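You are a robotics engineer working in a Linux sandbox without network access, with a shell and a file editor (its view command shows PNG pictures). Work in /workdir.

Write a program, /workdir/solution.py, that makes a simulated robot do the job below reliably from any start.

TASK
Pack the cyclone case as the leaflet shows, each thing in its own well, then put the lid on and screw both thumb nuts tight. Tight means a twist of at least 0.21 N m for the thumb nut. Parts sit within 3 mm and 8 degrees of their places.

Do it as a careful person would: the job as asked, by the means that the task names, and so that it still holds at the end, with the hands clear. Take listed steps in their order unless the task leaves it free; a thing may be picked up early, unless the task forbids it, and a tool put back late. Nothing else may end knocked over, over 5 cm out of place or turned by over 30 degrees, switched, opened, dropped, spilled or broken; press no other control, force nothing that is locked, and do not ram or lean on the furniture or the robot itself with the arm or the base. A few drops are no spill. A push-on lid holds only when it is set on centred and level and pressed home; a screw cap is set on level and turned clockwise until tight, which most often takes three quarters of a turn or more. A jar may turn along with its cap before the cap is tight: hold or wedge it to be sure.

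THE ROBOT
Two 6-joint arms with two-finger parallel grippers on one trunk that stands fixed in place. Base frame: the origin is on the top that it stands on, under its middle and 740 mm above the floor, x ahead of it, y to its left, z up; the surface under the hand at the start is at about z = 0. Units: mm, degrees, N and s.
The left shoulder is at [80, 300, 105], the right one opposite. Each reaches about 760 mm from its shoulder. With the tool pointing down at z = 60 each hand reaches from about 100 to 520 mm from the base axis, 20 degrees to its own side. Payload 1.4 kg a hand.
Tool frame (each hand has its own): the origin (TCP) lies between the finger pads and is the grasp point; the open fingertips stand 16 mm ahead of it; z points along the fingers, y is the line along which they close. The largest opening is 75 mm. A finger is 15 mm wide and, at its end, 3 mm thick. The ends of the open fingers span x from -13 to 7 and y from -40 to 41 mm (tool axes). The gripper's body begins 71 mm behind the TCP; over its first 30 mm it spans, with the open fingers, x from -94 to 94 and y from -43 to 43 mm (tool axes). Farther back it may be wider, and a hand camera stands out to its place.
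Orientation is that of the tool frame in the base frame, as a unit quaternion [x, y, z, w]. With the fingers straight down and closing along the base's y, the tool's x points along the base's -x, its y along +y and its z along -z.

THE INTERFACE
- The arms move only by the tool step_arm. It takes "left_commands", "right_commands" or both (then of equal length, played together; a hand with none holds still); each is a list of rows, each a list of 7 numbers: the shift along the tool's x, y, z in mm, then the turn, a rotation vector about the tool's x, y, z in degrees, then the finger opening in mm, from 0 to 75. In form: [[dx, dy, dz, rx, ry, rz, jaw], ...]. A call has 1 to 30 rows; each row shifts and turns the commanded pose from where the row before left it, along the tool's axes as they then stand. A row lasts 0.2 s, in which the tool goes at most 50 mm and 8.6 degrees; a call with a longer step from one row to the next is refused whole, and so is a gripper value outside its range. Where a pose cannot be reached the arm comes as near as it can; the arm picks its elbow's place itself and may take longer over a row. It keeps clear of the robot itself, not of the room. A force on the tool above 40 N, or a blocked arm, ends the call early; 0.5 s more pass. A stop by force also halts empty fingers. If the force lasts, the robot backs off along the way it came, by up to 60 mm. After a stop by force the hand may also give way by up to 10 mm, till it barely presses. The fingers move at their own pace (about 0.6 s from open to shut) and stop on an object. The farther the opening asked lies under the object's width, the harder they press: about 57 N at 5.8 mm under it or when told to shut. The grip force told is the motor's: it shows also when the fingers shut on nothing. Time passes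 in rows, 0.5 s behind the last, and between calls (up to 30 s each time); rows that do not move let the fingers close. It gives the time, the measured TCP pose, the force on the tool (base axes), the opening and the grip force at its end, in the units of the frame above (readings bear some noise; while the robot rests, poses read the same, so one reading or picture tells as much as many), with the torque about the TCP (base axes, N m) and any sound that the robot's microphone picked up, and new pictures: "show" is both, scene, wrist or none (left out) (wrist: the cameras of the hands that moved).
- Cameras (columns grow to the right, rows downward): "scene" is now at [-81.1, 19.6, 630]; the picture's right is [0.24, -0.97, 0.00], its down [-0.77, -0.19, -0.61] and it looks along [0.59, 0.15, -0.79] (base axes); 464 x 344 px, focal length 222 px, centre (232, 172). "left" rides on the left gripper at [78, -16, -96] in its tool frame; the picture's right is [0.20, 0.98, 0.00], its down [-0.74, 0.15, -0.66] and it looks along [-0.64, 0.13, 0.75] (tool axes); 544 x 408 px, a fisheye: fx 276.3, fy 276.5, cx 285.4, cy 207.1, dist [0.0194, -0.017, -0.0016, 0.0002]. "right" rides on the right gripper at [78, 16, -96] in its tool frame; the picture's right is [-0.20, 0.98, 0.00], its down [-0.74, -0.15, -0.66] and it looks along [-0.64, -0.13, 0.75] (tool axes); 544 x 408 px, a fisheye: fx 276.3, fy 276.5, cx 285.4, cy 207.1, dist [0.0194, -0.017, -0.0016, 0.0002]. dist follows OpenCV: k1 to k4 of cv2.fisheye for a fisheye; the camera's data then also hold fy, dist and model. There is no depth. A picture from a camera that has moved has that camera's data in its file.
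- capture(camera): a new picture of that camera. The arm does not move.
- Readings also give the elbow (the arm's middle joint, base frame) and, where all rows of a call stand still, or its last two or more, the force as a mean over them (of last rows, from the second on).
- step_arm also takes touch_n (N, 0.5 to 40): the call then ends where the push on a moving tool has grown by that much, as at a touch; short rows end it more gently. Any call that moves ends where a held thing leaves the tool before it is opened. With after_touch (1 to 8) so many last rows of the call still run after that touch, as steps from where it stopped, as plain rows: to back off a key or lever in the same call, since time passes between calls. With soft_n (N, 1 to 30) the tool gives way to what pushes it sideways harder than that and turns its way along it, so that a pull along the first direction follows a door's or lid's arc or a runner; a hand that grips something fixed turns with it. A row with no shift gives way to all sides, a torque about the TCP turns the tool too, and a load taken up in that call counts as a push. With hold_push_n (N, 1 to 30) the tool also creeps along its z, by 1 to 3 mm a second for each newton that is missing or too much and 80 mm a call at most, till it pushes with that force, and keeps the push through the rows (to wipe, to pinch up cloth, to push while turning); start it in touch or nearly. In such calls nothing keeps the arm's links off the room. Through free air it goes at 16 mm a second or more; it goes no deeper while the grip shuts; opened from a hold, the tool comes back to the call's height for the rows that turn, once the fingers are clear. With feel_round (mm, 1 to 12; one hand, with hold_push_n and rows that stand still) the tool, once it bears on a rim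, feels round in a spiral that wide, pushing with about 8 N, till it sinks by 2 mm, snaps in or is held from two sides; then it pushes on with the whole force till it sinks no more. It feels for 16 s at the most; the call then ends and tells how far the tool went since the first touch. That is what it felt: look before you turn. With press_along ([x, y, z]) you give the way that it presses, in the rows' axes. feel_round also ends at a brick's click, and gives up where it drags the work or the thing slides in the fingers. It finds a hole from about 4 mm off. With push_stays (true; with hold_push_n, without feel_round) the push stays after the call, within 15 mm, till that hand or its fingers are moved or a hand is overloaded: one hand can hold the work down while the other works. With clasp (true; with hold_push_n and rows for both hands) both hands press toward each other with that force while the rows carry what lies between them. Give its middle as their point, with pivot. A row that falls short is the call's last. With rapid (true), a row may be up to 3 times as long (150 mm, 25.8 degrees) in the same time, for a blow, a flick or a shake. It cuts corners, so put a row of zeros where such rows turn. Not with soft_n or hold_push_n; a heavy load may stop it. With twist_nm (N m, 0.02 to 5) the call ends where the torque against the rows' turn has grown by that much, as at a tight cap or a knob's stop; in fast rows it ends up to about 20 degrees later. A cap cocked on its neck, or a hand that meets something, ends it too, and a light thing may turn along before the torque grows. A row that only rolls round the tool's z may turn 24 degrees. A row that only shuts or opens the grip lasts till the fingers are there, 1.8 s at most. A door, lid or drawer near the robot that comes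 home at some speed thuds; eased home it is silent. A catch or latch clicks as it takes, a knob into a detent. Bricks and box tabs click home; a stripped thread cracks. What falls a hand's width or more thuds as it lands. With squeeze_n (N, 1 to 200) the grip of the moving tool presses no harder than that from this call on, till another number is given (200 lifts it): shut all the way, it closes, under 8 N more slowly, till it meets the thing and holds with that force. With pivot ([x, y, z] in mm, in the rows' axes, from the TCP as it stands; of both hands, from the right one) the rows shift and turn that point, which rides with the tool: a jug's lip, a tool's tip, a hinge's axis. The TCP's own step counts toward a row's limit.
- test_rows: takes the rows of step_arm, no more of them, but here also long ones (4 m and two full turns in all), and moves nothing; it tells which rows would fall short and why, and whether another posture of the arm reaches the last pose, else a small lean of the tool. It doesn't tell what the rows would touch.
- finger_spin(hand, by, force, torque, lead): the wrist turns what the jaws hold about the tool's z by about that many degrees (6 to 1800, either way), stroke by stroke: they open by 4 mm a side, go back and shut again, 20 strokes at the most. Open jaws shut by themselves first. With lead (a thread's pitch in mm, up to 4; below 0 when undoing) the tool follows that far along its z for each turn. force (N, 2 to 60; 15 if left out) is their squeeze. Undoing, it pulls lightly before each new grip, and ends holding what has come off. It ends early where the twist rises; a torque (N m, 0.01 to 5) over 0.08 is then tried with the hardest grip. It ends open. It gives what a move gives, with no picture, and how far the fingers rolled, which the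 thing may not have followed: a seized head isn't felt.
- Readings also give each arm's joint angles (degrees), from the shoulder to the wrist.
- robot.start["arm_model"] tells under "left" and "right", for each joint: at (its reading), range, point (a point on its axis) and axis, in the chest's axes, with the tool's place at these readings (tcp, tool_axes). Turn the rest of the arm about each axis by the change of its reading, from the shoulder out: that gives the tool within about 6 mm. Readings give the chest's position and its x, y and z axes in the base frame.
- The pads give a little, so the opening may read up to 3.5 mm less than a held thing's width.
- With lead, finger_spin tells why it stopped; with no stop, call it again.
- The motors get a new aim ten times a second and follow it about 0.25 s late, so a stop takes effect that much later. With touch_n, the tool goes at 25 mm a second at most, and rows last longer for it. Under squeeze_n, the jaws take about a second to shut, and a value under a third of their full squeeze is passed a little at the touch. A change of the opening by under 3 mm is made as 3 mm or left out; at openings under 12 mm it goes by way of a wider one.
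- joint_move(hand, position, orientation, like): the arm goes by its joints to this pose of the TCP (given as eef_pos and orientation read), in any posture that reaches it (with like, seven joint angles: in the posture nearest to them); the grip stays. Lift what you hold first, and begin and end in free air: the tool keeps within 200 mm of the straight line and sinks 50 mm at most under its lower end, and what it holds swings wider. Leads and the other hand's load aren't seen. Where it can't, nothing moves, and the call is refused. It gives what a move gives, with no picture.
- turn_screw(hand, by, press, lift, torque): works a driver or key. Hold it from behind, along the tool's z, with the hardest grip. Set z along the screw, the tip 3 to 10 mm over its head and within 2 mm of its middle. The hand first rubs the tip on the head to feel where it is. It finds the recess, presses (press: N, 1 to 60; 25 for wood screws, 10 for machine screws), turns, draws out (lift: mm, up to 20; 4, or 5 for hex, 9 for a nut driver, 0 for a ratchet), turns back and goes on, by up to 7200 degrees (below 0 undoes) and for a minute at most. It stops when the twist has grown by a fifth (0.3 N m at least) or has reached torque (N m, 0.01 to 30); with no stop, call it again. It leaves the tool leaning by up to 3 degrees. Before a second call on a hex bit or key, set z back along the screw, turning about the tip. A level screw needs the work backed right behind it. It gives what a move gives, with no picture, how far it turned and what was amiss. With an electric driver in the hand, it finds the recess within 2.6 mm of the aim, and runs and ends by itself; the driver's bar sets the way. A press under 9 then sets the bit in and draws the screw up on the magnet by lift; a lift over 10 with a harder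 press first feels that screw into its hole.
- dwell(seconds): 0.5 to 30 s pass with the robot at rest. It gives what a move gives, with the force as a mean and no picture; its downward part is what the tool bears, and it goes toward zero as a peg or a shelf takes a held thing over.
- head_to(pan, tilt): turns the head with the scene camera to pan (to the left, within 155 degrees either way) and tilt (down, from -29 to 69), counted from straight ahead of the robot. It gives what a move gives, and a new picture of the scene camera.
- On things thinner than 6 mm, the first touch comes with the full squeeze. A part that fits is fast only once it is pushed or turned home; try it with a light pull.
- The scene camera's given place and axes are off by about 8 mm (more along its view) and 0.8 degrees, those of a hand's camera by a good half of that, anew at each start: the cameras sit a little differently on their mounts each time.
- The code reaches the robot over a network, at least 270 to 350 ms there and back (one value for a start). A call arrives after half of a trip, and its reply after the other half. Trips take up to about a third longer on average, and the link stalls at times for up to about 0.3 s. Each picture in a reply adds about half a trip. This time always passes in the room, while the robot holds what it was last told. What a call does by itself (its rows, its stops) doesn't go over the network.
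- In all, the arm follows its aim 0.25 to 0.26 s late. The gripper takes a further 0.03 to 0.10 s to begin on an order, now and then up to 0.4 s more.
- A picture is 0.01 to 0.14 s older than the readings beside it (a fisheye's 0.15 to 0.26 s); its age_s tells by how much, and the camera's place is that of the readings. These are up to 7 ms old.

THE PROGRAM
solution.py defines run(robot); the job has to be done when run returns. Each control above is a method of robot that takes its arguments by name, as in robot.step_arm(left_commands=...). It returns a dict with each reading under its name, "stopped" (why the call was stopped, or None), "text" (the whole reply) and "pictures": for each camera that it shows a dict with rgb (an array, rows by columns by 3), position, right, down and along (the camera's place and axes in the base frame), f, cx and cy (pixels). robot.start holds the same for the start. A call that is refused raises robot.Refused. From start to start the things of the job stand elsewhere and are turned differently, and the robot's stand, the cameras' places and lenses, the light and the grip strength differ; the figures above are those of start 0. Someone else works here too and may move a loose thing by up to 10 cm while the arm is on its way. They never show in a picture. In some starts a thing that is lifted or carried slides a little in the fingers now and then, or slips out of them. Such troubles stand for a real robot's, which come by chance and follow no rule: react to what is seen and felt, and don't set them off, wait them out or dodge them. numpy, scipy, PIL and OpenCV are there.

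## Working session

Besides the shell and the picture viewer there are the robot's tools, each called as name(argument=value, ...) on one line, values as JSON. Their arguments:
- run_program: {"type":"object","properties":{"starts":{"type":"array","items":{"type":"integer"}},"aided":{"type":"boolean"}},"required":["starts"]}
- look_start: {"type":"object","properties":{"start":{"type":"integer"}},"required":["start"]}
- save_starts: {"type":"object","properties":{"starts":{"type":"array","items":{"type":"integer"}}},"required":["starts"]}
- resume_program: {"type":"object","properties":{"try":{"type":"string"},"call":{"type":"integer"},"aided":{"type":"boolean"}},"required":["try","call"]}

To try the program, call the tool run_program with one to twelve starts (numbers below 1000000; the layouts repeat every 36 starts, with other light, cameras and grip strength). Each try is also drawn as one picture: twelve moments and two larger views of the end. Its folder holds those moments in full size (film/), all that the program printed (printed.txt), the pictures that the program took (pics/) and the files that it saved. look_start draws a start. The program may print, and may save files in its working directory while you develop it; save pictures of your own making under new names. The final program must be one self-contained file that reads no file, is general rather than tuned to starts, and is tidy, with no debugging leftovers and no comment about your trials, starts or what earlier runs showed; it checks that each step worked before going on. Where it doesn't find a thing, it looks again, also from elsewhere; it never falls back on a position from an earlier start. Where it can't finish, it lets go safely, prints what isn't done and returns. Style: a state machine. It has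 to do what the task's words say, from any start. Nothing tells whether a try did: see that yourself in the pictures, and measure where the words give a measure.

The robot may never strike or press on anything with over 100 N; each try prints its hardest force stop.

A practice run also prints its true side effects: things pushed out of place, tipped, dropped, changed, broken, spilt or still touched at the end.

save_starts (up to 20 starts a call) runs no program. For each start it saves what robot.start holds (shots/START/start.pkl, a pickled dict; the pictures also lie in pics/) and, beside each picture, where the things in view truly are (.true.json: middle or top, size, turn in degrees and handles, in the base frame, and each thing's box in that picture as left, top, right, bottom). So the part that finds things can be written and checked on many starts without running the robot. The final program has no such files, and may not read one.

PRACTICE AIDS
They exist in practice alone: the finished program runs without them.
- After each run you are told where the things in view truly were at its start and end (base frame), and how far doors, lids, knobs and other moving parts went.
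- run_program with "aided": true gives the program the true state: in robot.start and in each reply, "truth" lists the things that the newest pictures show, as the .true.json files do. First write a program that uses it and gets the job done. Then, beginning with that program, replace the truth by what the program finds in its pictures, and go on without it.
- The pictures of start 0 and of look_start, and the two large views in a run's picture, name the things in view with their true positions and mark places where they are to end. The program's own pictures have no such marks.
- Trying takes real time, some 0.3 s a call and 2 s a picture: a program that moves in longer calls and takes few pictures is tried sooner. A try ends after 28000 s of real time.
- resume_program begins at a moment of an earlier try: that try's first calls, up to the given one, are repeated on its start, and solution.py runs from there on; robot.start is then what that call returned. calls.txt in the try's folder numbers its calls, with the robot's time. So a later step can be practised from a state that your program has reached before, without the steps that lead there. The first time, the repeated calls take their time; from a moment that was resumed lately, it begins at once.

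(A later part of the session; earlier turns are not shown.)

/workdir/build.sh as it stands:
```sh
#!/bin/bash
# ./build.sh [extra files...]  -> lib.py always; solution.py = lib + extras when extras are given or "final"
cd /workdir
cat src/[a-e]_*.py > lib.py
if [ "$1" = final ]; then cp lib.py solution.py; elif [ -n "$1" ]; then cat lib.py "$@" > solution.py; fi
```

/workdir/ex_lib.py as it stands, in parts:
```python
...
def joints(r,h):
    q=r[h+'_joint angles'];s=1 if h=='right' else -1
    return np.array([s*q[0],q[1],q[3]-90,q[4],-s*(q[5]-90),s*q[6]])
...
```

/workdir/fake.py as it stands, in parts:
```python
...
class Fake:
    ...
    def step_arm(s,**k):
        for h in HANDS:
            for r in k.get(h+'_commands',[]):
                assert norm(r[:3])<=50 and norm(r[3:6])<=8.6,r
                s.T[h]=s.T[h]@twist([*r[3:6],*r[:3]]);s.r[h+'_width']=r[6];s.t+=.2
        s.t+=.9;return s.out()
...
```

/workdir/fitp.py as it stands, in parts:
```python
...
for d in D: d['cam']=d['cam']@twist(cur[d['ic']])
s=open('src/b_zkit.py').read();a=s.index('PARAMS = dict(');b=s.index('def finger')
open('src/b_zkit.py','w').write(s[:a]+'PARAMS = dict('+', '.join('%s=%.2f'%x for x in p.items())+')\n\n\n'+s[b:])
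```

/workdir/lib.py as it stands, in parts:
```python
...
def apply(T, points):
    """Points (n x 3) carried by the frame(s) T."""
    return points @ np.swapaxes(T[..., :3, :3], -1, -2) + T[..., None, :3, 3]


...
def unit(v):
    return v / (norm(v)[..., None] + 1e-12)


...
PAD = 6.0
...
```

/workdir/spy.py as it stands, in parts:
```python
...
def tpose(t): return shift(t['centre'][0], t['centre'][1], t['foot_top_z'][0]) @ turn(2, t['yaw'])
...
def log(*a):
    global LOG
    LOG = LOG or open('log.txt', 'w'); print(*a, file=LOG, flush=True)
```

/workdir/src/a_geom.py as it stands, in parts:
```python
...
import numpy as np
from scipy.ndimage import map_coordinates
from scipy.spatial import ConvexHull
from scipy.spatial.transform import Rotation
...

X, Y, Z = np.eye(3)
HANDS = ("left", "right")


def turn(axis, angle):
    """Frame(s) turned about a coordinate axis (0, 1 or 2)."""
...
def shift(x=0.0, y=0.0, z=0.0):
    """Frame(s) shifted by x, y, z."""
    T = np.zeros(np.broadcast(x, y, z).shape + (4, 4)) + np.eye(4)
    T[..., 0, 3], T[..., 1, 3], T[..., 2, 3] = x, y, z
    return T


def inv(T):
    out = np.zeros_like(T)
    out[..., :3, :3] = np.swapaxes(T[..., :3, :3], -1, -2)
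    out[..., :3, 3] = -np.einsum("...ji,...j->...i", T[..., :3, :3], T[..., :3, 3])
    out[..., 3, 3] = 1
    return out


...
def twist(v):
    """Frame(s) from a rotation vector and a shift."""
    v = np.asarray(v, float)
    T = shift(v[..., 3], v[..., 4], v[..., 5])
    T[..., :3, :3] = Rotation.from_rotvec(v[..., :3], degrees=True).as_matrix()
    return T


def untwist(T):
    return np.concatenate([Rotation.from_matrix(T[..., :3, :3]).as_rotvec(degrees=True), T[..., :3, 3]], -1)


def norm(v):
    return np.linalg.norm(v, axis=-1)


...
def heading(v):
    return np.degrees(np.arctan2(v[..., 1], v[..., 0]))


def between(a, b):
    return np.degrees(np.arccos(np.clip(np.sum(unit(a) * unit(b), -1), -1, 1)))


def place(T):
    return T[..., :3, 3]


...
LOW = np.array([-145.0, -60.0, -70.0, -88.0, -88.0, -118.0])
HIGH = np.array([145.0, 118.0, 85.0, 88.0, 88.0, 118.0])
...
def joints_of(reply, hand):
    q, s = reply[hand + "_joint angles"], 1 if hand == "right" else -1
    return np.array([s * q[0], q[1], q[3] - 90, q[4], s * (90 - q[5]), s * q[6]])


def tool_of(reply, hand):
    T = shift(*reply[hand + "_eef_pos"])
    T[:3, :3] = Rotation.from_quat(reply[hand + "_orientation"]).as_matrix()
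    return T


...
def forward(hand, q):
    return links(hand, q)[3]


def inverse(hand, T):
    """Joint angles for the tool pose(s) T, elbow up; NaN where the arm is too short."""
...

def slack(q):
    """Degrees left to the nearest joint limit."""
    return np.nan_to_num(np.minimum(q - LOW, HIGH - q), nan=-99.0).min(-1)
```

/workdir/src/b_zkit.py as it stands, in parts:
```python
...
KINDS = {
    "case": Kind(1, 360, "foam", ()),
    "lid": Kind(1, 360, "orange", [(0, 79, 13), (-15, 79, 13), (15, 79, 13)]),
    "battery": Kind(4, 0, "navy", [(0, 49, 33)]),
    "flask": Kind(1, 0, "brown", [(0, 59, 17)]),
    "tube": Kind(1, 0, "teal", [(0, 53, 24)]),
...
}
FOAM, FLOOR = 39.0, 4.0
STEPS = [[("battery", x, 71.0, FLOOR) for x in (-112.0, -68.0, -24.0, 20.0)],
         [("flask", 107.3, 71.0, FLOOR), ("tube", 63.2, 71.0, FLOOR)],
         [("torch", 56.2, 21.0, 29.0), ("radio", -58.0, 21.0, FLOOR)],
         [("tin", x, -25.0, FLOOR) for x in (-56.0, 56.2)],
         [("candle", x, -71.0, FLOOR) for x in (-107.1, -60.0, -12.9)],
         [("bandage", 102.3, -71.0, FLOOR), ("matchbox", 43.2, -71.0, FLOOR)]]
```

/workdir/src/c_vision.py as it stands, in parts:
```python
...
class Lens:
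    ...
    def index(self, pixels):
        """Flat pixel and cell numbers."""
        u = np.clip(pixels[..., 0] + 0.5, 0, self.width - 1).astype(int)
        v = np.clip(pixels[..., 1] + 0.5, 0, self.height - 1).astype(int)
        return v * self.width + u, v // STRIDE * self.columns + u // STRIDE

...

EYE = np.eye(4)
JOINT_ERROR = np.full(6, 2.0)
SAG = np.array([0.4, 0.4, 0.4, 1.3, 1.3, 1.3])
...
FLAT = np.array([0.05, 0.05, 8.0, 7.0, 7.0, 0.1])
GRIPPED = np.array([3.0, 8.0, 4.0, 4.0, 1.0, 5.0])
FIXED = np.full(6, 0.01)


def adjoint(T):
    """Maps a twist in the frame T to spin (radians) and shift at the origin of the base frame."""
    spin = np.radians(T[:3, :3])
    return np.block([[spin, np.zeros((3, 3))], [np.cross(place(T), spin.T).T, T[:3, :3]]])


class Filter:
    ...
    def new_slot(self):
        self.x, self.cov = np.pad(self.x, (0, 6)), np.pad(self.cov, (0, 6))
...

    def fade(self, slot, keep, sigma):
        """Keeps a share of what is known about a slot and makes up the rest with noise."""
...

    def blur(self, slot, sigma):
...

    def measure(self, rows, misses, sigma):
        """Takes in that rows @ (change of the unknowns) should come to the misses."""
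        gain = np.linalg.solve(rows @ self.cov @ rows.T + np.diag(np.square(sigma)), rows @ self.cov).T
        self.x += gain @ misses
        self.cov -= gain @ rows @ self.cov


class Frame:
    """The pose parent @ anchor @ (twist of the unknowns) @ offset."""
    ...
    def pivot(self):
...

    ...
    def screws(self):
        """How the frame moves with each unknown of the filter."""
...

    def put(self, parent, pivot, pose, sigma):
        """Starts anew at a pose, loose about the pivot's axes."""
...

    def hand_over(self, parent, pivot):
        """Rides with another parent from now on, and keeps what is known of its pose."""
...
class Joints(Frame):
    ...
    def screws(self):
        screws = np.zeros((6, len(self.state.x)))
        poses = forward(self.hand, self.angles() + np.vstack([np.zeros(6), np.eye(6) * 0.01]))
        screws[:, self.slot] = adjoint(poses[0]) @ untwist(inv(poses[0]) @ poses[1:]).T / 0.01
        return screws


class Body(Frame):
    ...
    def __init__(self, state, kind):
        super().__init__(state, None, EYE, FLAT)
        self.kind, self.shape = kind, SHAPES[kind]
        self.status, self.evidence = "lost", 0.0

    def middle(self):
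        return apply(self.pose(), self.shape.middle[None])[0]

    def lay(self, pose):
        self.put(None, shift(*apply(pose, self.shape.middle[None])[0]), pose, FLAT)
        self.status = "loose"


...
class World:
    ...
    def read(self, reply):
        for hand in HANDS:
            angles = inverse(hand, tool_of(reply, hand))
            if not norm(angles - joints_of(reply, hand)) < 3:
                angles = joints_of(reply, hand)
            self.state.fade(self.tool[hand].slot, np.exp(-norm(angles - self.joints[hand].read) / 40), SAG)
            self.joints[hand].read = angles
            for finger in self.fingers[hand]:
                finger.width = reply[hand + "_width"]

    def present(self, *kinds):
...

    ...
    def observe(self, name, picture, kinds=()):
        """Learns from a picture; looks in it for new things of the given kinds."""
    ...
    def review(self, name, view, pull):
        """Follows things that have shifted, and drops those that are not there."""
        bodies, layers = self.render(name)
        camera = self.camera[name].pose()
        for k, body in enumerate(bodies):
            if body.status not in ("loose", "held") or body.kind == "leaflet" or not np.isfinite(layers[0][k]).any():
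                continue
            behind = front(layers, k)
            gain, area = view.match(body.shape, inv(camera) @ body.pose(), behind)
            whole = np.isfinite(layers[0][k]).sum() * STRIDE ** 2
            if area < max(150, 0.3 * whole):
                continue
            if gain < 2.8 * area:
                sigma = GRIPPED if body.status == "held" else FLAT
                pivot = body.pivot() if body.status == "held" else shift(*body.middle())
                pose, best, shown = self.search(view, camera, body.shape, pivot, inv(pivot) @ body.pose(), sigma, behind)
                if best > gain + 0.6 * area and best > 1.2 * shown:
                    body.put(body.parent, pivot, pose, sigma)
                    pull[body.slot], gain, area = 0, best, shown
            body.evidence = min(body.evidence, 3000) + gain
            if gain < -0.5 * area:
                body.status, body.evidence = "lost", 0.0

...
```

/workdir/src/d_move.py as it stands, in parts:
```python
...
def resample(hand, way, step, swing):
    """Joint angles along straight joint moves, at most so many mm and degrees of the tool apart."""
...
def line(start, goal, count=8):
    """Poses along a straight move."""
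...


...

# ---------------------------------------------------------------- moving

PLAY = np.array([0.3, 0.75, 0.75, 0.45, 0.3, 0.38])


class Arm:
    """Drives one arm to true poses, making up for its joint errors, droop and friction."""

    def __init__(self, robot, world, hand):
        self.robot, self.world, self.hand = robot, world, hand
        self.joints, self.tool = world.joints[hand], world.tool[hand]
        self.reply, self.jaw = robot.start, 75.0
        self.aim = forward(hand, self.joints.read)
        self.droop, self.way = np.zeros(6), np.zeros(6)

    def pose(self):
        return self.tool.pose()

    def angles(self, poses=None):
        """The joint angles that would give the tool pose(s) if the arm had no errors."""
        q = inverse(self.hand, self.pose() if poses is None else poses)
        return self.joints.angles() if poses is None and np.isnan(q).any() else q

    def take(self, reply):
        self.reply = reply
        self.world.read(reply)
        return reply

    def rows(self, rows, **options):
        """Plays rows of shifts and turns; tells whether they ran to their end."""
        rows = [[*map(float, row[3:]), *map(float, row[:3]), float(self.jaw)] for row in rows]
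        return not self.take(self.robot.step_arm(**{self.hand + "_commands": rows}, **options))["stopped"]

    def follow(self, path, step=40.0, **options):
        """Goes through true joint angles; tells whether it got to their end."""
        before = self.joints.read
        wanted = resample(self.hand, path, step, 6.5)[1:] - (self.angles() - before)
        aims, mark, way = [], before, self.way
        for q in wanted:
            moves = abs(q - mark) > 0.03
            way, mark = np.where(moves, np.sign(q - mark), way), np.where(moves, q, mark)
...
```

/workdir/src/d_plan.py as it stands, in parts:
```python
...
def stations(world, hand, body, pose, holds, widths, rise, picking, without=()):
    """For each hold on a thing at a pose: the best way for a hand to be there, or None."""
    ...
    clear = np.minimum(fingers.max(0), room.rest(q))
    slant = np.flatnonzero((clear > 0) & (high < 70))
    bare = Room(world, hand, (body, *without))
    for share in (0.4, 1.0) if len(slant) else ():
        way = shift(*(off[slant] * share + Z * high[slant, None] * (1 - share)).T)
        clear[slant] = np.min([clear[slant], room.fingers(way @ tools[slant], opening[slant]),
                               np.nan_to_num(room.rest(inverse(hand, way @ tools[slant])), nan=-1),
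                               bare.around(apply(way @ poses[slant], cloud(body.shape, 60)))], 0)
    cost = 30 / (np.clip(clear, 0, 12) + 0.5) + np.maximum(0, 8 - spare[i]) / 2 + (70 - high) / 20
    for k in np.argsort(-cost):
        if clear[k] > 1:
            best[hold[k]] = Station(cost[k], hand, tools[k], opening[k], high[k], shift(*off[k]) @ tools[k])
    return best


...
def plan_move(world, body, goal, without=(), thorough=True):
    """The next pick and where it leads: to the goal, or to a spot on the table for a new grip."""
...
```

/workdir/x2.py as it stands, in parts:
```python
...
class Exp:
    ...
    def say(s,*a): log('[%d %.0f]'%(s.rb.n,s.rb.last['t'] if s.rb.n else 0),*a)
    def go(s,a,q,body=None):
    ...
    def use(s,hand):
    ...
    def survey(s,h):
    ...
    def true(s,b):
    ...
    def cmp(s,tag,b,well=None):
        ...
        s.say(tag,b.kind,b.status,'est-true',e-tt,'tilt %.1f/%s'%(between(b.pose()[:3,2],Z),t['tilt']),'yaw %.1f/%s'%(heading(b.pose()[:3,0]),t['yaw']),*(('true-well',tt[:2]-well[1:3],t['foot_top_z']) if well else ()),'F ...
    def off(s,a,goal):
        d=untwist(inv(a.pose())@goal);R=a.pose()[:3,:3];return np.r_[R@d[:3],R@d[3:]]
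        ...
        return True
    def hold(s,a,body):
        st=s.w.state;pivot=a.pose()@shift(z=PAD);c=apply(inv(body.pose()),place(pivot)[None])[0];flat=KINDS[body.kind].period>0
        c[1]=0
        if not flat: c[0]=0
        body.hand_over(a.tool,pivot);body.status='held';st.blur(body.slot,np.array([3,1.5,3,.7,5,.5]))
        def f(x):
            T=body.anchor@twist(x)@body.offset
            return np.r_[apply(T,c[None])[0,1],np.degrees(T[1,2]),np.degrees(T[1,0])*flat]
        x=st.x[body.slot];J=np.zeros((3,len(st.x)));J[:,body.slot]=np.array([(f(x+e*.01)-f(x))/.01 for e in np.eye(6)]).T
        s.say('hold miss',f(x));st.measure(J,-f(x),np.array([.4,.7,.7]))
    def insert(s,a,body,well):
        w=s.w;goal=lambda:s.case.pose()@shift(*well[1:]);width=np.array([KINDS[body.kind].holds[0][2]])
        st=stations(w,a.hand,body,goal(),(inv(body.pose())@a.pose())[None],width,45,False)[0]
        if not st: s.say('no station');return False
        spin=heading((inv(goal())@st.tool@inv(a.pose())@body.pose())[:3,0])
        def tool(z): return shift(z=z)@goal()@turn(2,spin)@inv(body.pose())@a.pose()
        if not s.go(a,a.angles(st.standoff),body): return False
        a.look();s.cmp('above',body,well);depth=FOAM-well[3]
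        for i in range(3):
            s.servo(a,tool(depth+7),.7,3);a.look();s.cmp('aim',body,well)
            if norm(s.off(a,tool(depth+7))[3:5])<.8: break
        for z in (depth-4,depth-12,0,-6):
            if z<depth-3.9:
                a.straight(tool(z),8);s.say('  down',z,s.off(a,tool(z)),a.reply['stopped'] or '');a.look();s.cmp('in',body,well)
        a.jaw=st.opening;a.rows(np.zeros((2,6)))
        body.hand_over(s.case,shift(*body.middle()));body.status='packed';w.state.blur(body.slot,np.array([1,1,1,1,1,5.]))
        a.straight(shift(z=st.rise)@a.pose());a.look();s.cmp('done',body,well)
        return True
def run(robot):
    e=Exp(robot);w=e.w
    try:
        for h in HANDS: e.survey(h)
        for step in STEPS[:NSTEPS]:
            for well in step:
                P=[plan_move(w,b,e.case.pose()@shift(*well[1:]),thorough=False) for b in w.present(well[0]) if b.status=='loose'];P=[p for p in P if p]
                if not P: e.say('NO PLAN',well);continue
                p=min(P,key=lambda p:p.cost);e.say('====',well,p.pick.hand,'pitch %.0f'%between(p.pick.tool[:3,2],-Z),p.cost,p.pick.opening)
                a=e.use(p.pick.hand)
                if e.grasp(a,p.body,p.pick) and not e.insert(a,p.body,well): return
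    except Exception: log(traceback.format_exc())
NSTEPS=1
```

View /workdir/runs/012_start2/film.png

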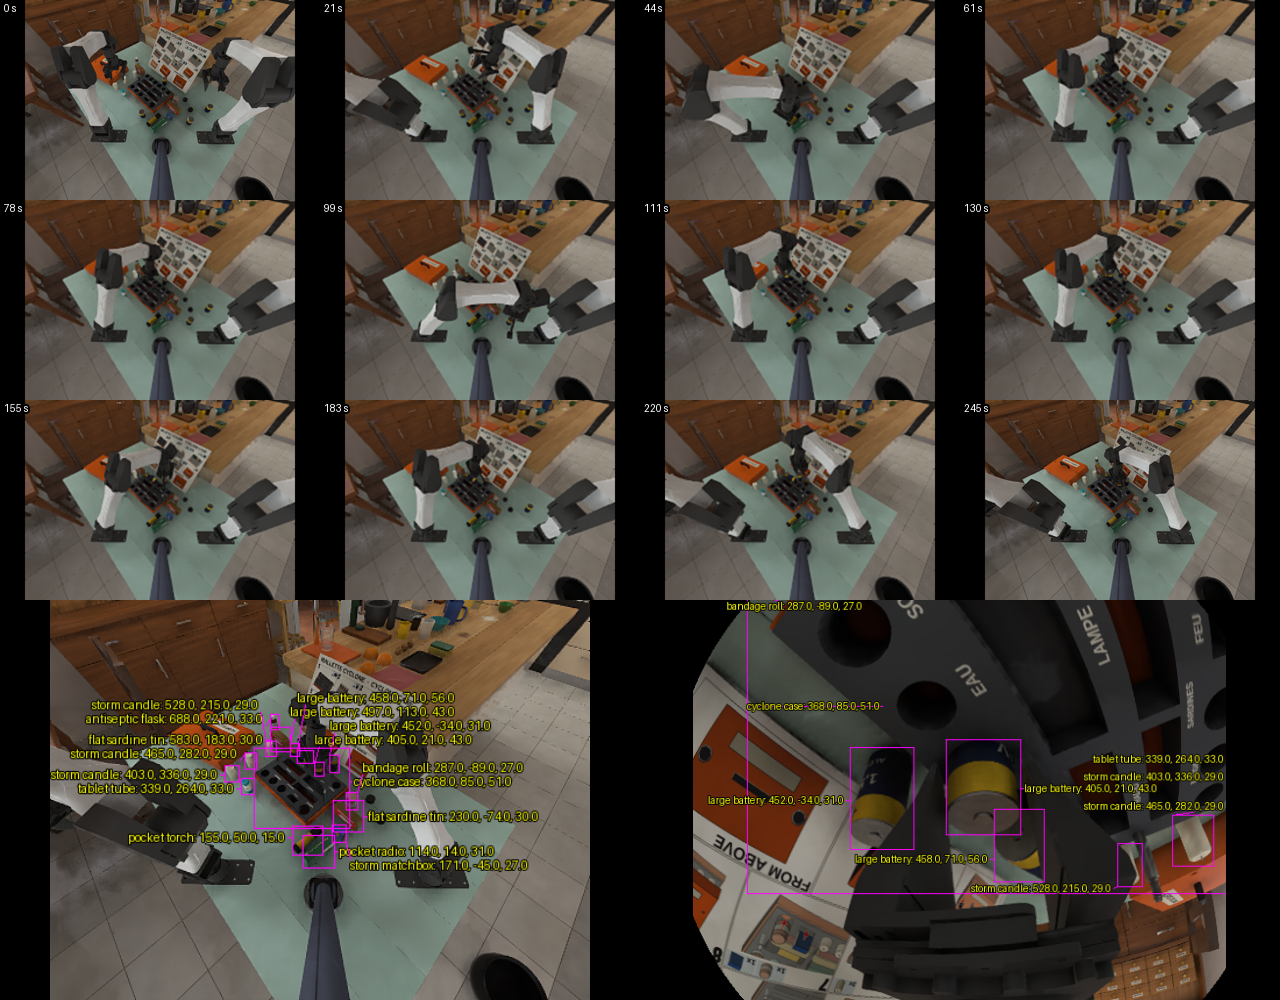

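```bash
cd /workdir; python - <<'E'
import re
s=open('src/a_geom.py').read()
s=s.replace("from scipy.ndimage import map_coordinates\n","from scipy.optimize import lsq_linear\n")
s=s.replace('''def slack(q):''','''def slopes(hand, q, tip=EYE):
    """The pose of a frame that rides on the tool, and its twist for a degree of each joint."""
    poses = forward(hand, q + np.vstack([np.zeros(6), np.eye(6) * 0.01])) @ tip
    return poses[0], untwist(inv(poses[0]) @ poses[1:]).T / 0.01


def slack(q):''')
s=s.replace('X, Y, Z = np.eye(3)\n','X, Y, Z = np.eye(3)\nEYE = np.eye(4)\n')
open('src/a_geom.py','w').write(s)
s=open('src/c_vision.py').read()
s=s.replace("EYE = np.eye(4)\n","")
s=s.replace('''        poses = forward(self.hand, self.angles() + np.vstack([np.zeros(6), np.eye(6) * 0.01]))
        screws[:, self.slot] = adjoint(poses[0]) @ untwist(inv(poses[0]) @ poses[1:]).T / 0.01
''','''        pose, slope = slopes(self.hand, self.angles())
        screws[:, self.slot] = adjoint(pose) @ slope
''')
s=s.replace('''    def measure(self, rows, misses, sigma):
        """Takes in that rows @ (change of the unknowns) should come to the misses."""
        gain = np.linalg.solve(rows @ self.cov @ rows.T + np.diag(np.square(sigma)), rows @ self.cov).T''','''    def measure(self, rows, misses, noise):
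        """Takes in that rows @ (change of the unknowns) should come to the misses; noise is a covariance's root."""
        gain = np.linalg.solve(rows @ self.cov @ rows.T + noise @ noise.T, rows @ self.cov).T''')
s=s.replace('''            angles = inverse(hand, tool_of(reply, hand))
            if not norm(angles - joints_of(reply, hand)) < 3:
                angles = joints_of(reply, hand)
''','''            pose, slope = slopes(hand, joints_of(reply, hand))
            miss = untwist(inv(pose) @ tool_of(reply, hand)) / READING
            slope = slope / READING[:, None]
            angles = joints_of(reply, hand) + np.linalg.solve(slope.T @ slope + np.eye(6) / 0.05 ** 2, slope.T @ miss)
''')
s=s.replace("FIXED = np.full(6, 0.01)\n","FIXED = np.full(6, 0.01)\nREADING = np.array([0.06, 0.06, 0.06, 0.05, 0.05, 0.05])\n")
open('src/c_vision.py','w').write(s)
s=open('src/d_move.py').read()
s=s[:s.index("# ---------------------------------------------------------------- moving")]+'''# ---------------------------------------------------------------- moving
# A joint trails its command by an offset, by its play in the way it last went, and by the load.

PLAY = np.array([0.2, 0.65, 0.55, 0.38, 0.42, 0.38])
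STIFFNESS = np.radians(np.radians([80e3, 80e3, 80e3, 10e3, 10e3, 10e3]))
SCATTER = np.array([0.15, 0.15, 0.15, 0.8, 0.8, 0.8])
CREEP = 0.25
STILL = np.zeros((1, 6))


class Arm:
    """Drives one arm to true poses, and learns how it trails its commands."""

    def __init__(self, robot, world, hand):
        self.robot, self.world, self.hand = robot, world, hand
        self.joints, self.tool = world.joints[hand], world.tool[hand]
        self.reply, self.jaw = robot.start, 75.0
        self.lag = Filter()
        self.offset, self.play, self.load = (self.lag.new_slot() for _ in range(3))
        self.lag.x[self.play] = PLAY
        self.lag.blur(self.play, PLAY / 4)
        self.command = Frame(self.lag, None, tool_of(self.reply, hand), SCATTER / 3)

    def pose(self):
        return self.tool.pose()

    def angles(self):
        return self.joints.angles()

    def reading(self, name):
        return np.array(self.reply[f"{self.hand}_{name}"])

    def take(self, reply, lost=False):
        """Notes a reply; lost tells that the robot has changed the commanded pose by itself."""
        self.reply = reply
        self.world.read(reply)
        if lost or reply["stopped"] or "out of reach" in reply["text"]:
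            pose = tool_of(reply, self.hand)
            exact = "commanded pose is now the measured one" in reply["text"] + str(reply["stopped"])
            self.command.put(None, pose, pose, SCATTER * (1 if exact else 8))
            return False
        return True

    def rows(self, rows, **options):
        """Plays rows of turns and shifts; tells whether they ran to their end."""
        for row in rows:
            self.command.offset = self.command.offset @ twist(row)
        rows = [[*map(float, row[3:]), *map(float, row[:3]), float(self.jaw)] for row in rows]
        return self.take(self.robot.step_arm(**{self.hand + "_commands": rows}, **options), "hold_push_n" in options)

    def weigh(self, sigma):
        """Forgets the load; it may now be about so many newtons."""
        self.lag.fade(self.load, 0.0, np.r_[np.zeros(5), sigma])

    def trailing(self, q, way):
        """How the joints' lags depend on the unknowns of the lag filter."""
        pose, slope = slopes(self.hand, q)
        load = np.zeros((6, 6))
        load[:, 5] = pose[2, :3] @ slope[3:] / STIFFNESS
        return np.hstack([np.eye(6), np.diag(way), load, np.zeros((6, 6))])

    def follow(self, path, step=40.0, free=True, **options):
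        """Goes through true joint angles; tells whether it got to their end.  Free is without contact."""
        before, command = self.joints.read, self.command.pose()
        aims, mark = [np.nan_to_num(inverse(self.hand, command))], before
        if norm(aims[0] - before) > 25:
            aims = [before]
        for q in resample(self.hand, path, step, 6.5)[1:] - (self.angles() - before):
            mark = np.clip(mark, q - CREEP, q + CREEP)
            way = (q - mark) / CREEP
            aims.append(np.clip(q + self.trailing(q, way) @ self.lag.x, LOW - 1.5, HIGH + 1.5))
        aims = np.vstack([resample(self.hand, np.array(pair), 44, 7.6)[1:] for pair in zip(aims, aims[1:])])
        poses = np.concatenate([command[None], forward(self.hand, aims)])
        rows = untwist(inv(poses[:-1]) @ poses[1:])
        if not all(self.rows(part, **options) for part in np.array_split(rows, (len(rows) + 29) // 30)):
            return False
        self.lag.fade(self.offset, np.exp(-norm(self.joints.read - before) / 150), PLAY / 2)
        if free:
            self.learn(way)
        return True

    def learn(self, way):
        lag = self.trailing(self.joints.read, way)
        pose, slope = slopes(self.hand, self.joints.read + lag @ self.lag.x)
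        rows = slope @ lag - np.linalg.solve(adjoint(pose), self.command.screws())
        noise = np.hstack([np.diag(SCATTER), slope * PLAY * (0.9 - 0.6 * abs(way))])
        self.lag.measure(rows, untwist(inv(pose) @ self.command.pose()), noise)

    def steer(self, goals, tip=EYE):
        """Joint angles that bring a frame on the tool as near as they can to one pose after another."""
        tip = inv(self.joints.pose()) @ self.pose() @ tip
        error, weight = self.angles() - self.joints.read, np.array([1.5, 1.5, 1.5, 1, 1, 1])
        path = [self.angles()]
        for goal in goals:
            q = path[-1]
            for _ in range(3):
                pose, slope = slopes(self.hand, q, tip)
                system = np.vstack([slope * weight[:, None], 0.3 * np.eye(6)])
                miss = np.r_[untwist(inv(pose) @ goal) * weight, np.zeros(6)]
                q = q + lsq_linear(system, miss, (LOW + error - q, HIGH + error - q), "bvls").x
            path.append(q)
        return np.array(path)

    def straight(self, *goals, tip=EYE, step=20.0, **options):
        """Moves a frame on the tool along straight lines through poses."""
        starts = (self.pose() @ tip, *goals)
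        poses = np.concatenate([line(a, b, 1 + int(norm(place(b) - place(a)) / 12))[1:] for a, b in zip(starts, goals)])
        return self.follow(self.steer(poses, tip), step, **options)

    def look(self, kinds=()):
        self.rows(STILL, show="wrist")
        return self.world.observe(self.hand, self.reply["pictures"][self.hand], kinds)
'''
open('src/d_move.py','w').write(s)
s=open('src/b_zkit.py').read()
s=s.replace("FOAM, FLOOR = 39.0, 4.0","FOAM, FLOOR = 39.5, 12.0")
open('src/b_zkit.py','w').write(s)
s=open('src/d_plan.py').read()
s=s.replace("+ (70 - high) / 20\n","+ (70 - high) / 20 + np.maximum(0, -35 - q[:, 2]) / 5\n")
open('src/d_plan.py','w').write(s)

s=open('x2.py').read()
a=s.index("    def off(s");b=s.index("    def hold(s")
s=s[:a]+'''    def off(s,a,goal,tip=EYE):
        T=a.pose()@tip;d=untwist(inv(T)@goal);R=T[:3,:3];return np.r_[R@d[:3],R@d[3:]]
    def servo(s,a,goal,tol=0.7,n=4,tip=EYE):
        for i in range(n):
            a.straight(goal,tip=tip);d=s.off(a,goal,tip);s.say('  servo',d,a.reply['stopped'] or '')
            if norm(d[3:5])<tol and abs(d[5])<2*tol and norm(d[:3])<1.5: break
    def grasp(s,a,body,st):
        s.hand=a.hand;a.jaw=st.opening;rel=inv(body.pose())@st.tool;p0=body.pose()
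        if not s.go(a,inverse(a.hand,st.standoff)): return False
        a.look();s.cmp('standoff',body)
        def tool():
            T=body.pose()@rel
            return T if KINDS[body.kind].period else shift(*(place(body.pose())-place(p0)))@st.tool
        s.servo(a,shift(z=min(st.rise,30))@tool(),2,2);a.look();s.cmp('hover',body)
        s.servo(a,tool(),1.5,2)
        a.jaw=0;a.rows(STILL,squeeze_n=30)
        s.say('grip',a.reading('width'),a.reading('finger_force'))
        s.hold(a,body);a.weigh(1.5)
        ok=a.straight(shift(z=st.rise)@a.pose());a.look();s.cmp('lifted',body);s.say('load',a.lag.x[a.load][5],'play',a.lag.x[a.play])
        if not ok or a.reading('width')<5:
            s.say('SLIP',a.reply['stopped']);a.jaw=75;a.rows(STILL);a.weigh(0);a.look();body.lay(tpose(s.true(body)));s.say(s.true(body));return False
        return True
'''+s[b:]
s=s.replace("np.array([.4,.7,.7]))","np.diag([.4,.7,.7]))")
a=s.index("    def insert(s");b=s.index("def run(")
s=s[:a]+'''    def insert(s,a,body,well):
        w=s.w;goal=lambda:s.case.pose()@shift(*well[1:]);width=np.array([KINDS[body.kind].holds[0][2]])
        st=stations(w,a.hand,body,goal(),(inv(body.pose())@a.pose())[None],width,45,False)[0]
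        if not st: s.say('no station');return False
        spin=heading((inv(goal())@st.tool@inv(a.pose())@body.pose())[:3,0])
        at=lambda z,x=0,y=0: goal()@shift(x,y,z)@turn(2,spin)
        tip=lambda: inv(a.pose())@body.pose()
        if not s.go(a,inverse(a.hand,st.standoff),body): return False
        a.look();s.cmp('above',body,well);depth=FOAM-well[3];s.n=getattr(s,'n',0)+1
        s.servo(a,at(depth+8),1.5,3,tip());a.look();s.cmp('aim',body,well)
        for i in range(5):
            if s.n%2 and i==0 and FEEL:
                s.servo(a,at(depth+4,2.3,-2.3),1,4,tip())
                a.rows(STILL,hold_push_n=4,feel_round=5,press_along=(-a.pose()[2,:3]).tolist());s.say('FEEL',a.reply['stopped'],a.reply['text'].split('head pan')[1][20:],s.off(a,at(0),tip()))
            else:
                s.servo(a,at(depth+5),1.2,4,tip())
                a.straight(at(depth-8),tip=tip(),step=5,free=False)
            d=s.off(a,at(depth),tip());s.say('  down',d,a.reply['stopped'] or '');a.look();s.cmp('in',body,well)
            if d[5]>4 or depth<12 and d[5]>2: break
        else: return False
        a.straight(at(1),tip=tip(),step=10,free=False);s.say('  seat',s.off(a,at(0),tip()))
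        a.jaw=st.opening;a.rows(STILL);a.weigh(0)
        body.hand_over(s.case,shift(*body.middle()));body.status='packed';w.state.blur(body.slot,np.array([1,1,1,1,1,5.]))
        a.straight(shift(z=st.rise)@a.pose());a.look();s.cmp('done',body,well)
        return True
def run(robot):
    e=Exp(robot);w=e.w
    try:
        for h in HANDS: e.survey(h)
        for step in STEPS[:NSTEPS]:
            for well in step:
              for k in range(3):
                P=[plan_move(w,b,e.case.pose()@shift(*well[1:]),thorough=False) for b in w.present(well[0]) if b.status=='loose'];P=[p for p in P if p]
                if not P: e.say('NO PLAN',well);break
                p=min(P,key=lambda p:p.cost);e.say('====',well,p.pick.hand,'pitch %.0f'%between(p.pick.tool[:3,2],-Z),p.cost,p.pick.opening)
                a=e.use(p.pick.hand)
                if e.grasp(a,p.body,p.pick):
                    if not e.insert(a,p.body,well): return
                    break
    except Exception: log(traceback.format_exc())
NSTEPS=6;FEEL=True
'''
open('x2.py','w').write(s)
E
./build.sh spy.py x2.py; timeout 100 python fake.py 2; head -24 /tmp/f/log.txt | cut -c1-200; tail -5 /tmp/f/log.txt
```

```text
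2 sim 354.19999999999493 cpu 21.312869548797607
[1 4] go right err [-0.2  -0.65 -0.55  0.38 -0.42 -0.38] True None 17
[2 7] go left err [-0.2  -0.65  0.55 -0.38 -0.42 -0.38] True None 12
[4 10] go left err [-0.12  0.8  -0.63 -0.35  0.53  0.43] True None 5
[6 16] go left err [ 0.24 -0.5   0.51  0.5   0.25  0.18] True None 22
[7 21] go right err [0.21 0.84 0.67 0.02 0.55 0.41] True None 38
[9 24] go right err [ 0.1   0.1   0.26 -0.46 -0.43  0.21] True None 3
[10 25] ==== ('battery', -112.0, 71.0, 12.0) left pitch 0 5.061275695623879 55
[12 34] go right err [-0.22 -0.75  0.29 -0.36 -0.23 -0.4 ] True None 42
[14 45] go left err [-0.19  0.35 -0.2   0.02  0.03 -0.38] True None 43
[15 46] standoff battery lost est-true [ -79.52 -164.37   -2.35] tilt 0.0/0 yaw -41.0/-14.0 F [-1.  -0.1  0.4] w 55.0
[16 47]   servo [ 0.45  0.24  0.11 -1.88 -0.56 -2.63] 
[17 48] hover battery lost est-true [ -78.53 -162.36   -2.35] tilt 0.0/0 yaw -40.4/-14.0 F [-1.  -0.1  0.4] w 55.0
[18 50]   servo [ 0.28 -0.32 -0.34  0.44 -0.22 -0.85] 
[19 51] grip 0.0 0.0
[19 51] hold miss [-0.44 -0.02 -0.  ]
[21 54] lifted battery lost est-true [ -78.86 -163.11   66.11] tilt 0.1/0 yaw -40.3/-14.0 F [-1.  -0.1  0.4] w 0.0
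[21 54] load 0.11997816048975432 play [0.14 0.32 0.4  0.27 0.19 0.2 ]
[21 54] SLIP None
[23 56] {'name': 'large battery', 'centre': [144.0, -164.0, 31.0], 'size': [33.0, 33.0, 61.0], 'yaw': -14.0, 'tilt': 0, 'foot_top_z': [0.0, 61.0], 'box': [277, 200, 290, 216]}
[23 56] ==== ('battery', -112.0, 71.0, 12.0) left pitch 0 5.664346804204477 55
[24 61] go left err [-0.16  0.26 -0.28  0.23  0.19 -0.16] True None 19
[25 62] standoff battery lost est-true [ -63.12 -187.65   -2.35] tilt 0.0/0 yaw -14.0/-14.0 F [-1.  -0.1  0.4] w 55.0
[26 63]   servo [ 0.24 -0.21  0.13 -0.41 -0.35 -1.35] 
[27 64] hover battery lost est-true [ -65.79 -190.58   -2.35] tilt 0.0/0 yaw -14.0/-14.0 F [-1.  -0.1  0.4] w 55.0
[228 352] load -0.08484230398515415 play [0.03 0.05 0.1  0.06 0.03 0.04]
[228 352] SLIP None
[230 354] {'name': 'storm candle', 'centre': [403.0, 336.0, 29.0], 'size': [30.0, 30.0, 58.0], 'yaw': 147.0, 'tilt': 0, 'foot_top_z': [0.0, 58.0], 'box': [150, 142, 162, 156]}
[230 354] NO PLAN ('bandage', 102.3, -71.0, 12.0)
[230 354] NO PLAN ('matchbox', 43.2, -71.0, 12.0)
```

run_program(starts=[2], aided=true)

```text
start 2: the program ran to its end; ended at 110 s after 53 calls; force stops 0; side effects: case cell3 is still touched; picture: runs/014_start2/film.png
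truly, at the start (base frame, mm): cyclone case middle [368.0, 85.0, 51.0], turned -135.0 degrees; large battery middle [230.0, -293.0, 31.0], turned 99.0 degrees; large battery middle [457.0, -19.0, 31.0], turned -28.0 degrees; large battery middle [186.0, 119.0, 31.0], turned 160.0 degrees; large battery middle [144.0, -164.0, 31.0], turned -14.0 degrees; tablet tube middle [339.0, 264.0, 33.0], turned -139.0 degrees; antiseptic flask middle [688.0, 221.0, 33.0], turned -5.0 degrees; pocket radio middle [114.0, 14.0, 31.0], turned -50.0 degrees; pocket torch middle [155.0, 50.0, 15.0], turned -45.0 degrees; flat sardine tin middle [583.0, 183.0, 30.0], turned -136.0 degrees; flat sardine tin middle [230.0, -74.0, 30.0], turned -135.0 degrees; storm candle middle [528.0, 215.0, 29.0], turned -93.0 degrees; storm candle middle [465.0, 282.0, 29.0], turned -24.0 degrees; storm candle middle [403.0, 336.0, 29.0], turned 147.0 degrees; storm matchbox middle [171.0, -45.0, 27.0], turned -127.0 degrees; bandage roll middle [287.0, -89.0, 27.0], turned 44.0 degrees
truly, at the end (base frame, mm): cyclone case middle [368.0, 85.0, 51.0], turned -135.0 degrees; large battery middle [230.0, -293.0, 31.0], turned 99.0 degrees; large battery middle [457.0, -19.0, 31.0], turned -28.0 degrees; large battery middle [501.0, 107.0, 84.0], turned 24.0 degrees; large battery middle [144.0, -164.0, 31.0], turned -14.0 degrees; tablet tube middle [339.0, 264.0, 33.0], turned -139.0 degrees; antiseptic flask middle [688.0, 221.0, 33.0], turned -5.0 degrees; pocket radio middle [114.0, 14.0, 31.0], turned -50.0 degrees; pocket torch middle [155.0, 50.0, 15.0], turned -45.0 degrees; flat sardine tin middle [583.0, 183.0, 30.0], turned -136.0 degrees; flat sardine tin middle [230.0, -74.0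, 30.0], turned -135.0 degrees; storm candle middle [528.0, 215.0, 29.0], turned -93.0 degrees; storm candle middle [465.0, 282.0, 29.0], turned -24.0 degrees; storm candle middle [403.0, 336.0, 29.0], turned 147.0 degrees; storm matchbox middle [171.0, -45.0, 27.0], turned -127.0 degrees; bandage roll middle [287.0, -89.0, 27.0], turned 44.0 degrees
```

```bash
cd /workdir; cut -c1-230 runs/014_start2/log.txt | sed 's/  */ /g' | grep -v "go \|standoff\|hover\|hold miss" | head -120
```

```text
[10 25] ==== ('battery', -112.0, 71.0, 12.0) left pitch 10 7.931889004152399 55
[14 40] servo [ 0.23 -0. 0.28 -0.53 -0.23 -0.87] 
[16 43] servo [-0.05 -0.06 0.21 -0.13 0.89 1.45] 
[17 45] grip 32.2 31.4
[19 48] lifted battery held est-true [ 0.03 -0.29 -0.67] tilt 0.1/0 yaw 163.9/160.0 F [ 0.2 0. -2.4] w 32.2
[19 48] load 1.1388771292087734 play [0.19 0.6 0.48 0.3 0.45 0.33]
[21 54] above battery held est-true [-1.78 0.61 -0.18] tilt 2.5/1 yaw 46.7/41.0 true-well [ 15.13 -25.04] [78.0, 140.0] F [-4.1 3.2 -3.6] w 32.2
[22 56] servo [ 0.02 0.03 -0.17 0.01 0.02 -1.5 ] 
[23 57] aim battery held est-true [-1.39 0.56 -1.78] tilt 1.7/2 yaw 66.3/40.0 true-well [ 2.4 -1. ] [46.0, 109.0] F [ 0.3 0.2 -0.6] w 32.2
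[24 59] servo [-2.55 1.61 -8.21 -0.51 2.9 1.6 ] 
[25 60] servo [-2.47 1.52 -8.18 0.88 2.17 1.09] 
[26 61] servo [-2.53 1.4 -8.29 1.66 0.69 1.51] 
[27 62] servo [-2.37 1.33 -8.18 2.33 1.74 1.4 ] 
[28 80] FEEL None [ -1.95 6.42 -8.29 1.45 6.36 -27.06]
[28 80] down [-1.95 6.42 -8.29 1.47 6.35 0.44] 
[29 81] in battery held est-true [-0.84 -0.3 -2.03] tilt 0.2/0 yaw 52.9/25.0 true-well [ 8.76 -0.29] [40.0, 101.0] F [-2.5 3.3 6.9] w 32.2
[30 83] servo [-0.92 0.46 -6.93 3.5 4.64 3.21] 
[31 84] servo [-1.14 0.62 -6.93 2.86 4.99 2.89] 
[32 85] servo [-1.12 0.64 -6.92 2.66 5.2 3.08] 
[33 86] servo [-1.14 0.71 -6.93 1.97 5.1 2.57] 
[34 87] down [-1. 1.82 -6.8 -1.86 7.44 -3.33] 
[35 88] in battery held est-true [-0.71 0.34 -0.87] tilt 1.1/1 yaw 51.6/24.0 true-well [7.35 5.37] [40.0, 102.0] F [0.9 0.9 0.3] w 32.2
[36 90] servo [-1.31 1.57 -6.93 -1.4 5.54 1.28] 
[37 91] servo [-1.53 1.54 -6.95 -0.99 4.54 0.88] 
[38 92] servo [-1.78 1.2 -6.94 0.57 3.46 1.01] 
[39 93] servo [-1.55 1.66 -6.96 0.33 3.24 -3.55] 
[40 94] down [ -0.98 2.41 -6.95 -2.46 5.54 -10.7 ] 
[41 96] in battery held est-true [-0.73 -0.38 -1.47] tilt 2.6/3 yaw 51.8/24.0 true-well [4.52 5.37] [48.0, 111.0] F [ 2.5 -2.4 -0.8] w 32.2
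[42 97] servo [-1.04 2.5 -6.95 -2.51 5.65 -5.12] 
[43 98] servo [-1.49 2.03 -6.96 -0.32 4.18 -4.46] 
[44 99] servo [-1.43 2.12 -6.95 -0.69 4.12 -4.78] 
[45 100] servo [-1.43 2. -7.09 -0.94 2.92 -4.76] 
[46 102] down [-1.38 2.13 -7.19 -4.15 4.55 -1.22] 
[47 103] in battery held est-true [-1.3 -0.14 -1.44] tilt 2.4/2 yaw 55.4/24.0 true-well [4.52 6.78] [40.0, 102.0] F [ 1.3 -1.3 3.3] w 32.2
[48 104] servo [ -3.04 1.27 -10.44 2.59 0.46 2.23] 
[49 106] servo [ -2.88 1.33 -10.51 1.71 0.59 1.32] 
[50 106] servo [ -2.22 2.13 -10.43 0.2 2.53 -7.63] 
[51 108] servo [ -2.19 2.15 -10.4 0.26 2.85 -7.63] 
[52 109] down [ -1.12 3.43 -10.39 -6.06 7.51 -14.54] 
[53 110] in battery held est-true [-1.05 0.41 -1.96] tilt 3.7/4 yaw 55.2/24.0 true-well [2.4 7.49] [52.0, 115.0] F [ 1.6 -1.3 -0.6] w 32.2
```

```bash
cd /workdir; python - <<'E'
s=open('src/d_move.py').read()
s=s.replace('''    def steer(self, goals, tip=EYE):
        """Joint angles that bring a frame on the tool as near as they can to one pose after another."""''','''    def steer(self, goals, tip, spin):
        """Joint angles that bring a frame on the tool as near as they can to one pose after another."""''')
s=s.replace("np.array([1.5, 1.5, 1.5, 1, 1, 1])","np.array([1.0, 1.0, spin, 2.0, 2.0, 1.0])")
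s=s.replace("def straight(self, *goals, tip=EYE, step=20.0, **options):","def straight(self, *goals, tip=EYE, spin=1.0, step=20.0, **options):")
s=s.replace("self.steer(poses, tip)","self.steer(poses, tip, spin)")
open('src/d_move.py','w').write(s)
s=open('src/c_vision.py').read()
s=s.replace('''        self.put(None, shift(*apply(pose, self.shape.middle[None])[0]), pose, FLAT)
''','''        self.put(None, shift(*apply(pose, self.shape.middle[None])[0]), pose, FLAT * self.free)
''')
s=s.replace('''        self.status, self.evidence = "lost", 0.0

    def middle''','''        self.status, self.evidence = "lost", 0.0
        self.free = np.array([1, 1, kind not in KINDS or KINDS[kind].period > 0, 1, 1, 1])

    def middle''')
s=s.replace('sigma = GRIPPED if body.status == "held" else FLAT','sigma = (GRIPPED if body.status == "held" else FLAT) * body.free')
open('src/c_vision.py','w').write(s)
s=open('x2.py').read()
s=s.replace("pivot=a.pose()@shift(z=PAD);c=","pivot=a.pose()@shift(z=PAD);y=pivot[:3,1];x=unit(np.cross(y,body.pose()[:3,2]));pivot[:3,:3]=np.c_[x,y,np.cross(x,y)];c=")
s=s.replace("np.array([3,1.5,3,.7,5,.5]))","np.array([3,1.5,5,.7,5,.5])*body.free)")
s=s.replace("a.straight(goal,tip=tip);d=","a.straight(goal,tip=tip,spin=spin);d=").replace("n=4,tip=EYE):","n=4,tip=EYE,spin=1):").replace("norm(d[:3])<1.5","norm(d[:3]*(1,1,spin))<1.5")
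s=s.replace(",tip())\n",",tip(),sp)\n").replace(",tip());a.look();s.cmp('aim'",",tip(),sp);a.look();s.cmp('aim'").replace("tip=tip(),step","tip=tip(),spin=sp,step").replace("        tip=lambda:","        sp=1 if KINDS[body.kind].period else .1;tip=lambda:")
open('x2.py','w').write(s)
E
grep -n "tip()" x2.py | cut -c1-150; ./build.sh spy.py x2.py; timeout 100 python fake.py 2;tail -2 /tmp/f/log.txt
```

```text
79:        s.servo(a,at(depth+8),1.5,3,tip(),sp);a.look();s.cmp('aim',body,well)
82:                s.servo(a,at(depth+4,2.3,-2.3),1,4,tip(),sp)
83:                a.rows(STILL,hold_push_n=4,feel_round=5,press_along=(-a.pose()[2,:3]).tolist());s.say('FEEL',a.reply['stopped'],a.reply['text'].spl
85:                s.servo(a,at(depth+5),1.2,4,tip(),sp)
86:                a.straight(at(depth-8),tip=tip(),spin=sp,step=5,free=False)
87:            d=s.off(a,at(depth),tip());s.say('  down',d,a.reply['stopped'] or '');a.look();s.cmp('in',body,well)
90:        a.straight(at(1),tip=tip(),spin=sp,step=10,free=False);s.say('  seat',s.off(a,at(0),tip()))
2 sim 227.39999999999878 cpu 16.288608074188232
[136 227] NO PLAN ('bandage', 102.3, -71.0, 12.0)
[136 227] NO PLAN ('matchbox', 43.2, -71.0, 12.0)
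```

run_program(starts=[2], aided=true)

```text
start 2: the program ran to its end; ended at 370 s after 182 calls; force stops 0; side effects: case torch is still touched; picture: runs/015_start2/film.png
truly, at the start (base frame, mm): cyclone case middle [368.0, 85.0, 51.0], turned -135.0 degrees; large battery middle [230.0, -293.0, 31.0], turned 99.0 degrees; large battery middle [457.0, -19.0, 31.0], turned -28.0 degrees; large battery middle [186.0, 119.0, 31.0], turned 160.0 degrees; large battery middle [144.0, -164.0, 31.0], turned -14.0 degrees; tablet tube middle [339.0, 264.0, 33.0], turned -139.0 degrees; antiseptic flask middle [688.0, 221.0, 33.0], turned -5.0 degrees; pocket radio middle [114.0, 14.0, 31.0], turned -50.0 degrees; pocket torch middle [155.0, 50.0, 15.0], turned -45.0 degrees; flat sardine tin middle [583.0, 183.0, 30.0], turned -136.0 degrees; flat sardine tin middle [230.0, -74.0, 30.0], turned -135.0 degrees; storm candle middle [528.0, 215.0, 29.0], turned -93.0 degrees; storm candle middle [465.0, 282.0, 29.0], turned -24.0 degrees; storm candle middle [403.0, 336.0, 29.0], turned 147.0 degrees; storm matchbox middle [171.0, -45.0, 27.0], turned -127.0 degrees; bandage roll middle [287.0, -89.0, 27.0], turned 44.0 degrees
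truly, at the end (base frame, mm): cyclone case middle [368.0, 85.0, 51.0], turned -135.0 degrees; large battery middle [447.0, 51.0, 62.0], turned -70.0 degrees; large battery middle [339.0, 26.0, 44.0], turned 135.0 degrees; large battery middle [498.0, 114.0, 43.0], turned 44.0 degrees; large battery middle [466.0, 83.0, 43.0], turned 171.0 degrees; tablet tube middle [339.0, 264.0, 33.0], turned -139.0 degrees; antiseptic flask middle [688.0, 221.0, 33.0], turned -5.0 degrees; pocket radio middle [114.0, 14.0, 31.0], turned -50.0 degrees; pocket torch middle [386.0, 67.0, 55.0], turned -92.0 degrees; flat sardine tin middle [583.0, 183.0, 30.0], turned -136.0 degrees; flat sardine tin middle [230.0, -74.0, 30.0], turned -135.0 degrees; storm candle middle [528.0, 215.0, 29.0], turned -93.0 degrees; storm candle middle [465.0, 282.0, 29.0], turned -24.0 degrees; storm candle middle [403.0, 336.0, 29.0], turned 147.0 degrees; storm matchbox middle [171.0, -45.0, 27.0], turned -127.0 degrees; bandage roll middle [287.0, -89.0, 27.0], turned 44.0 degrees
```

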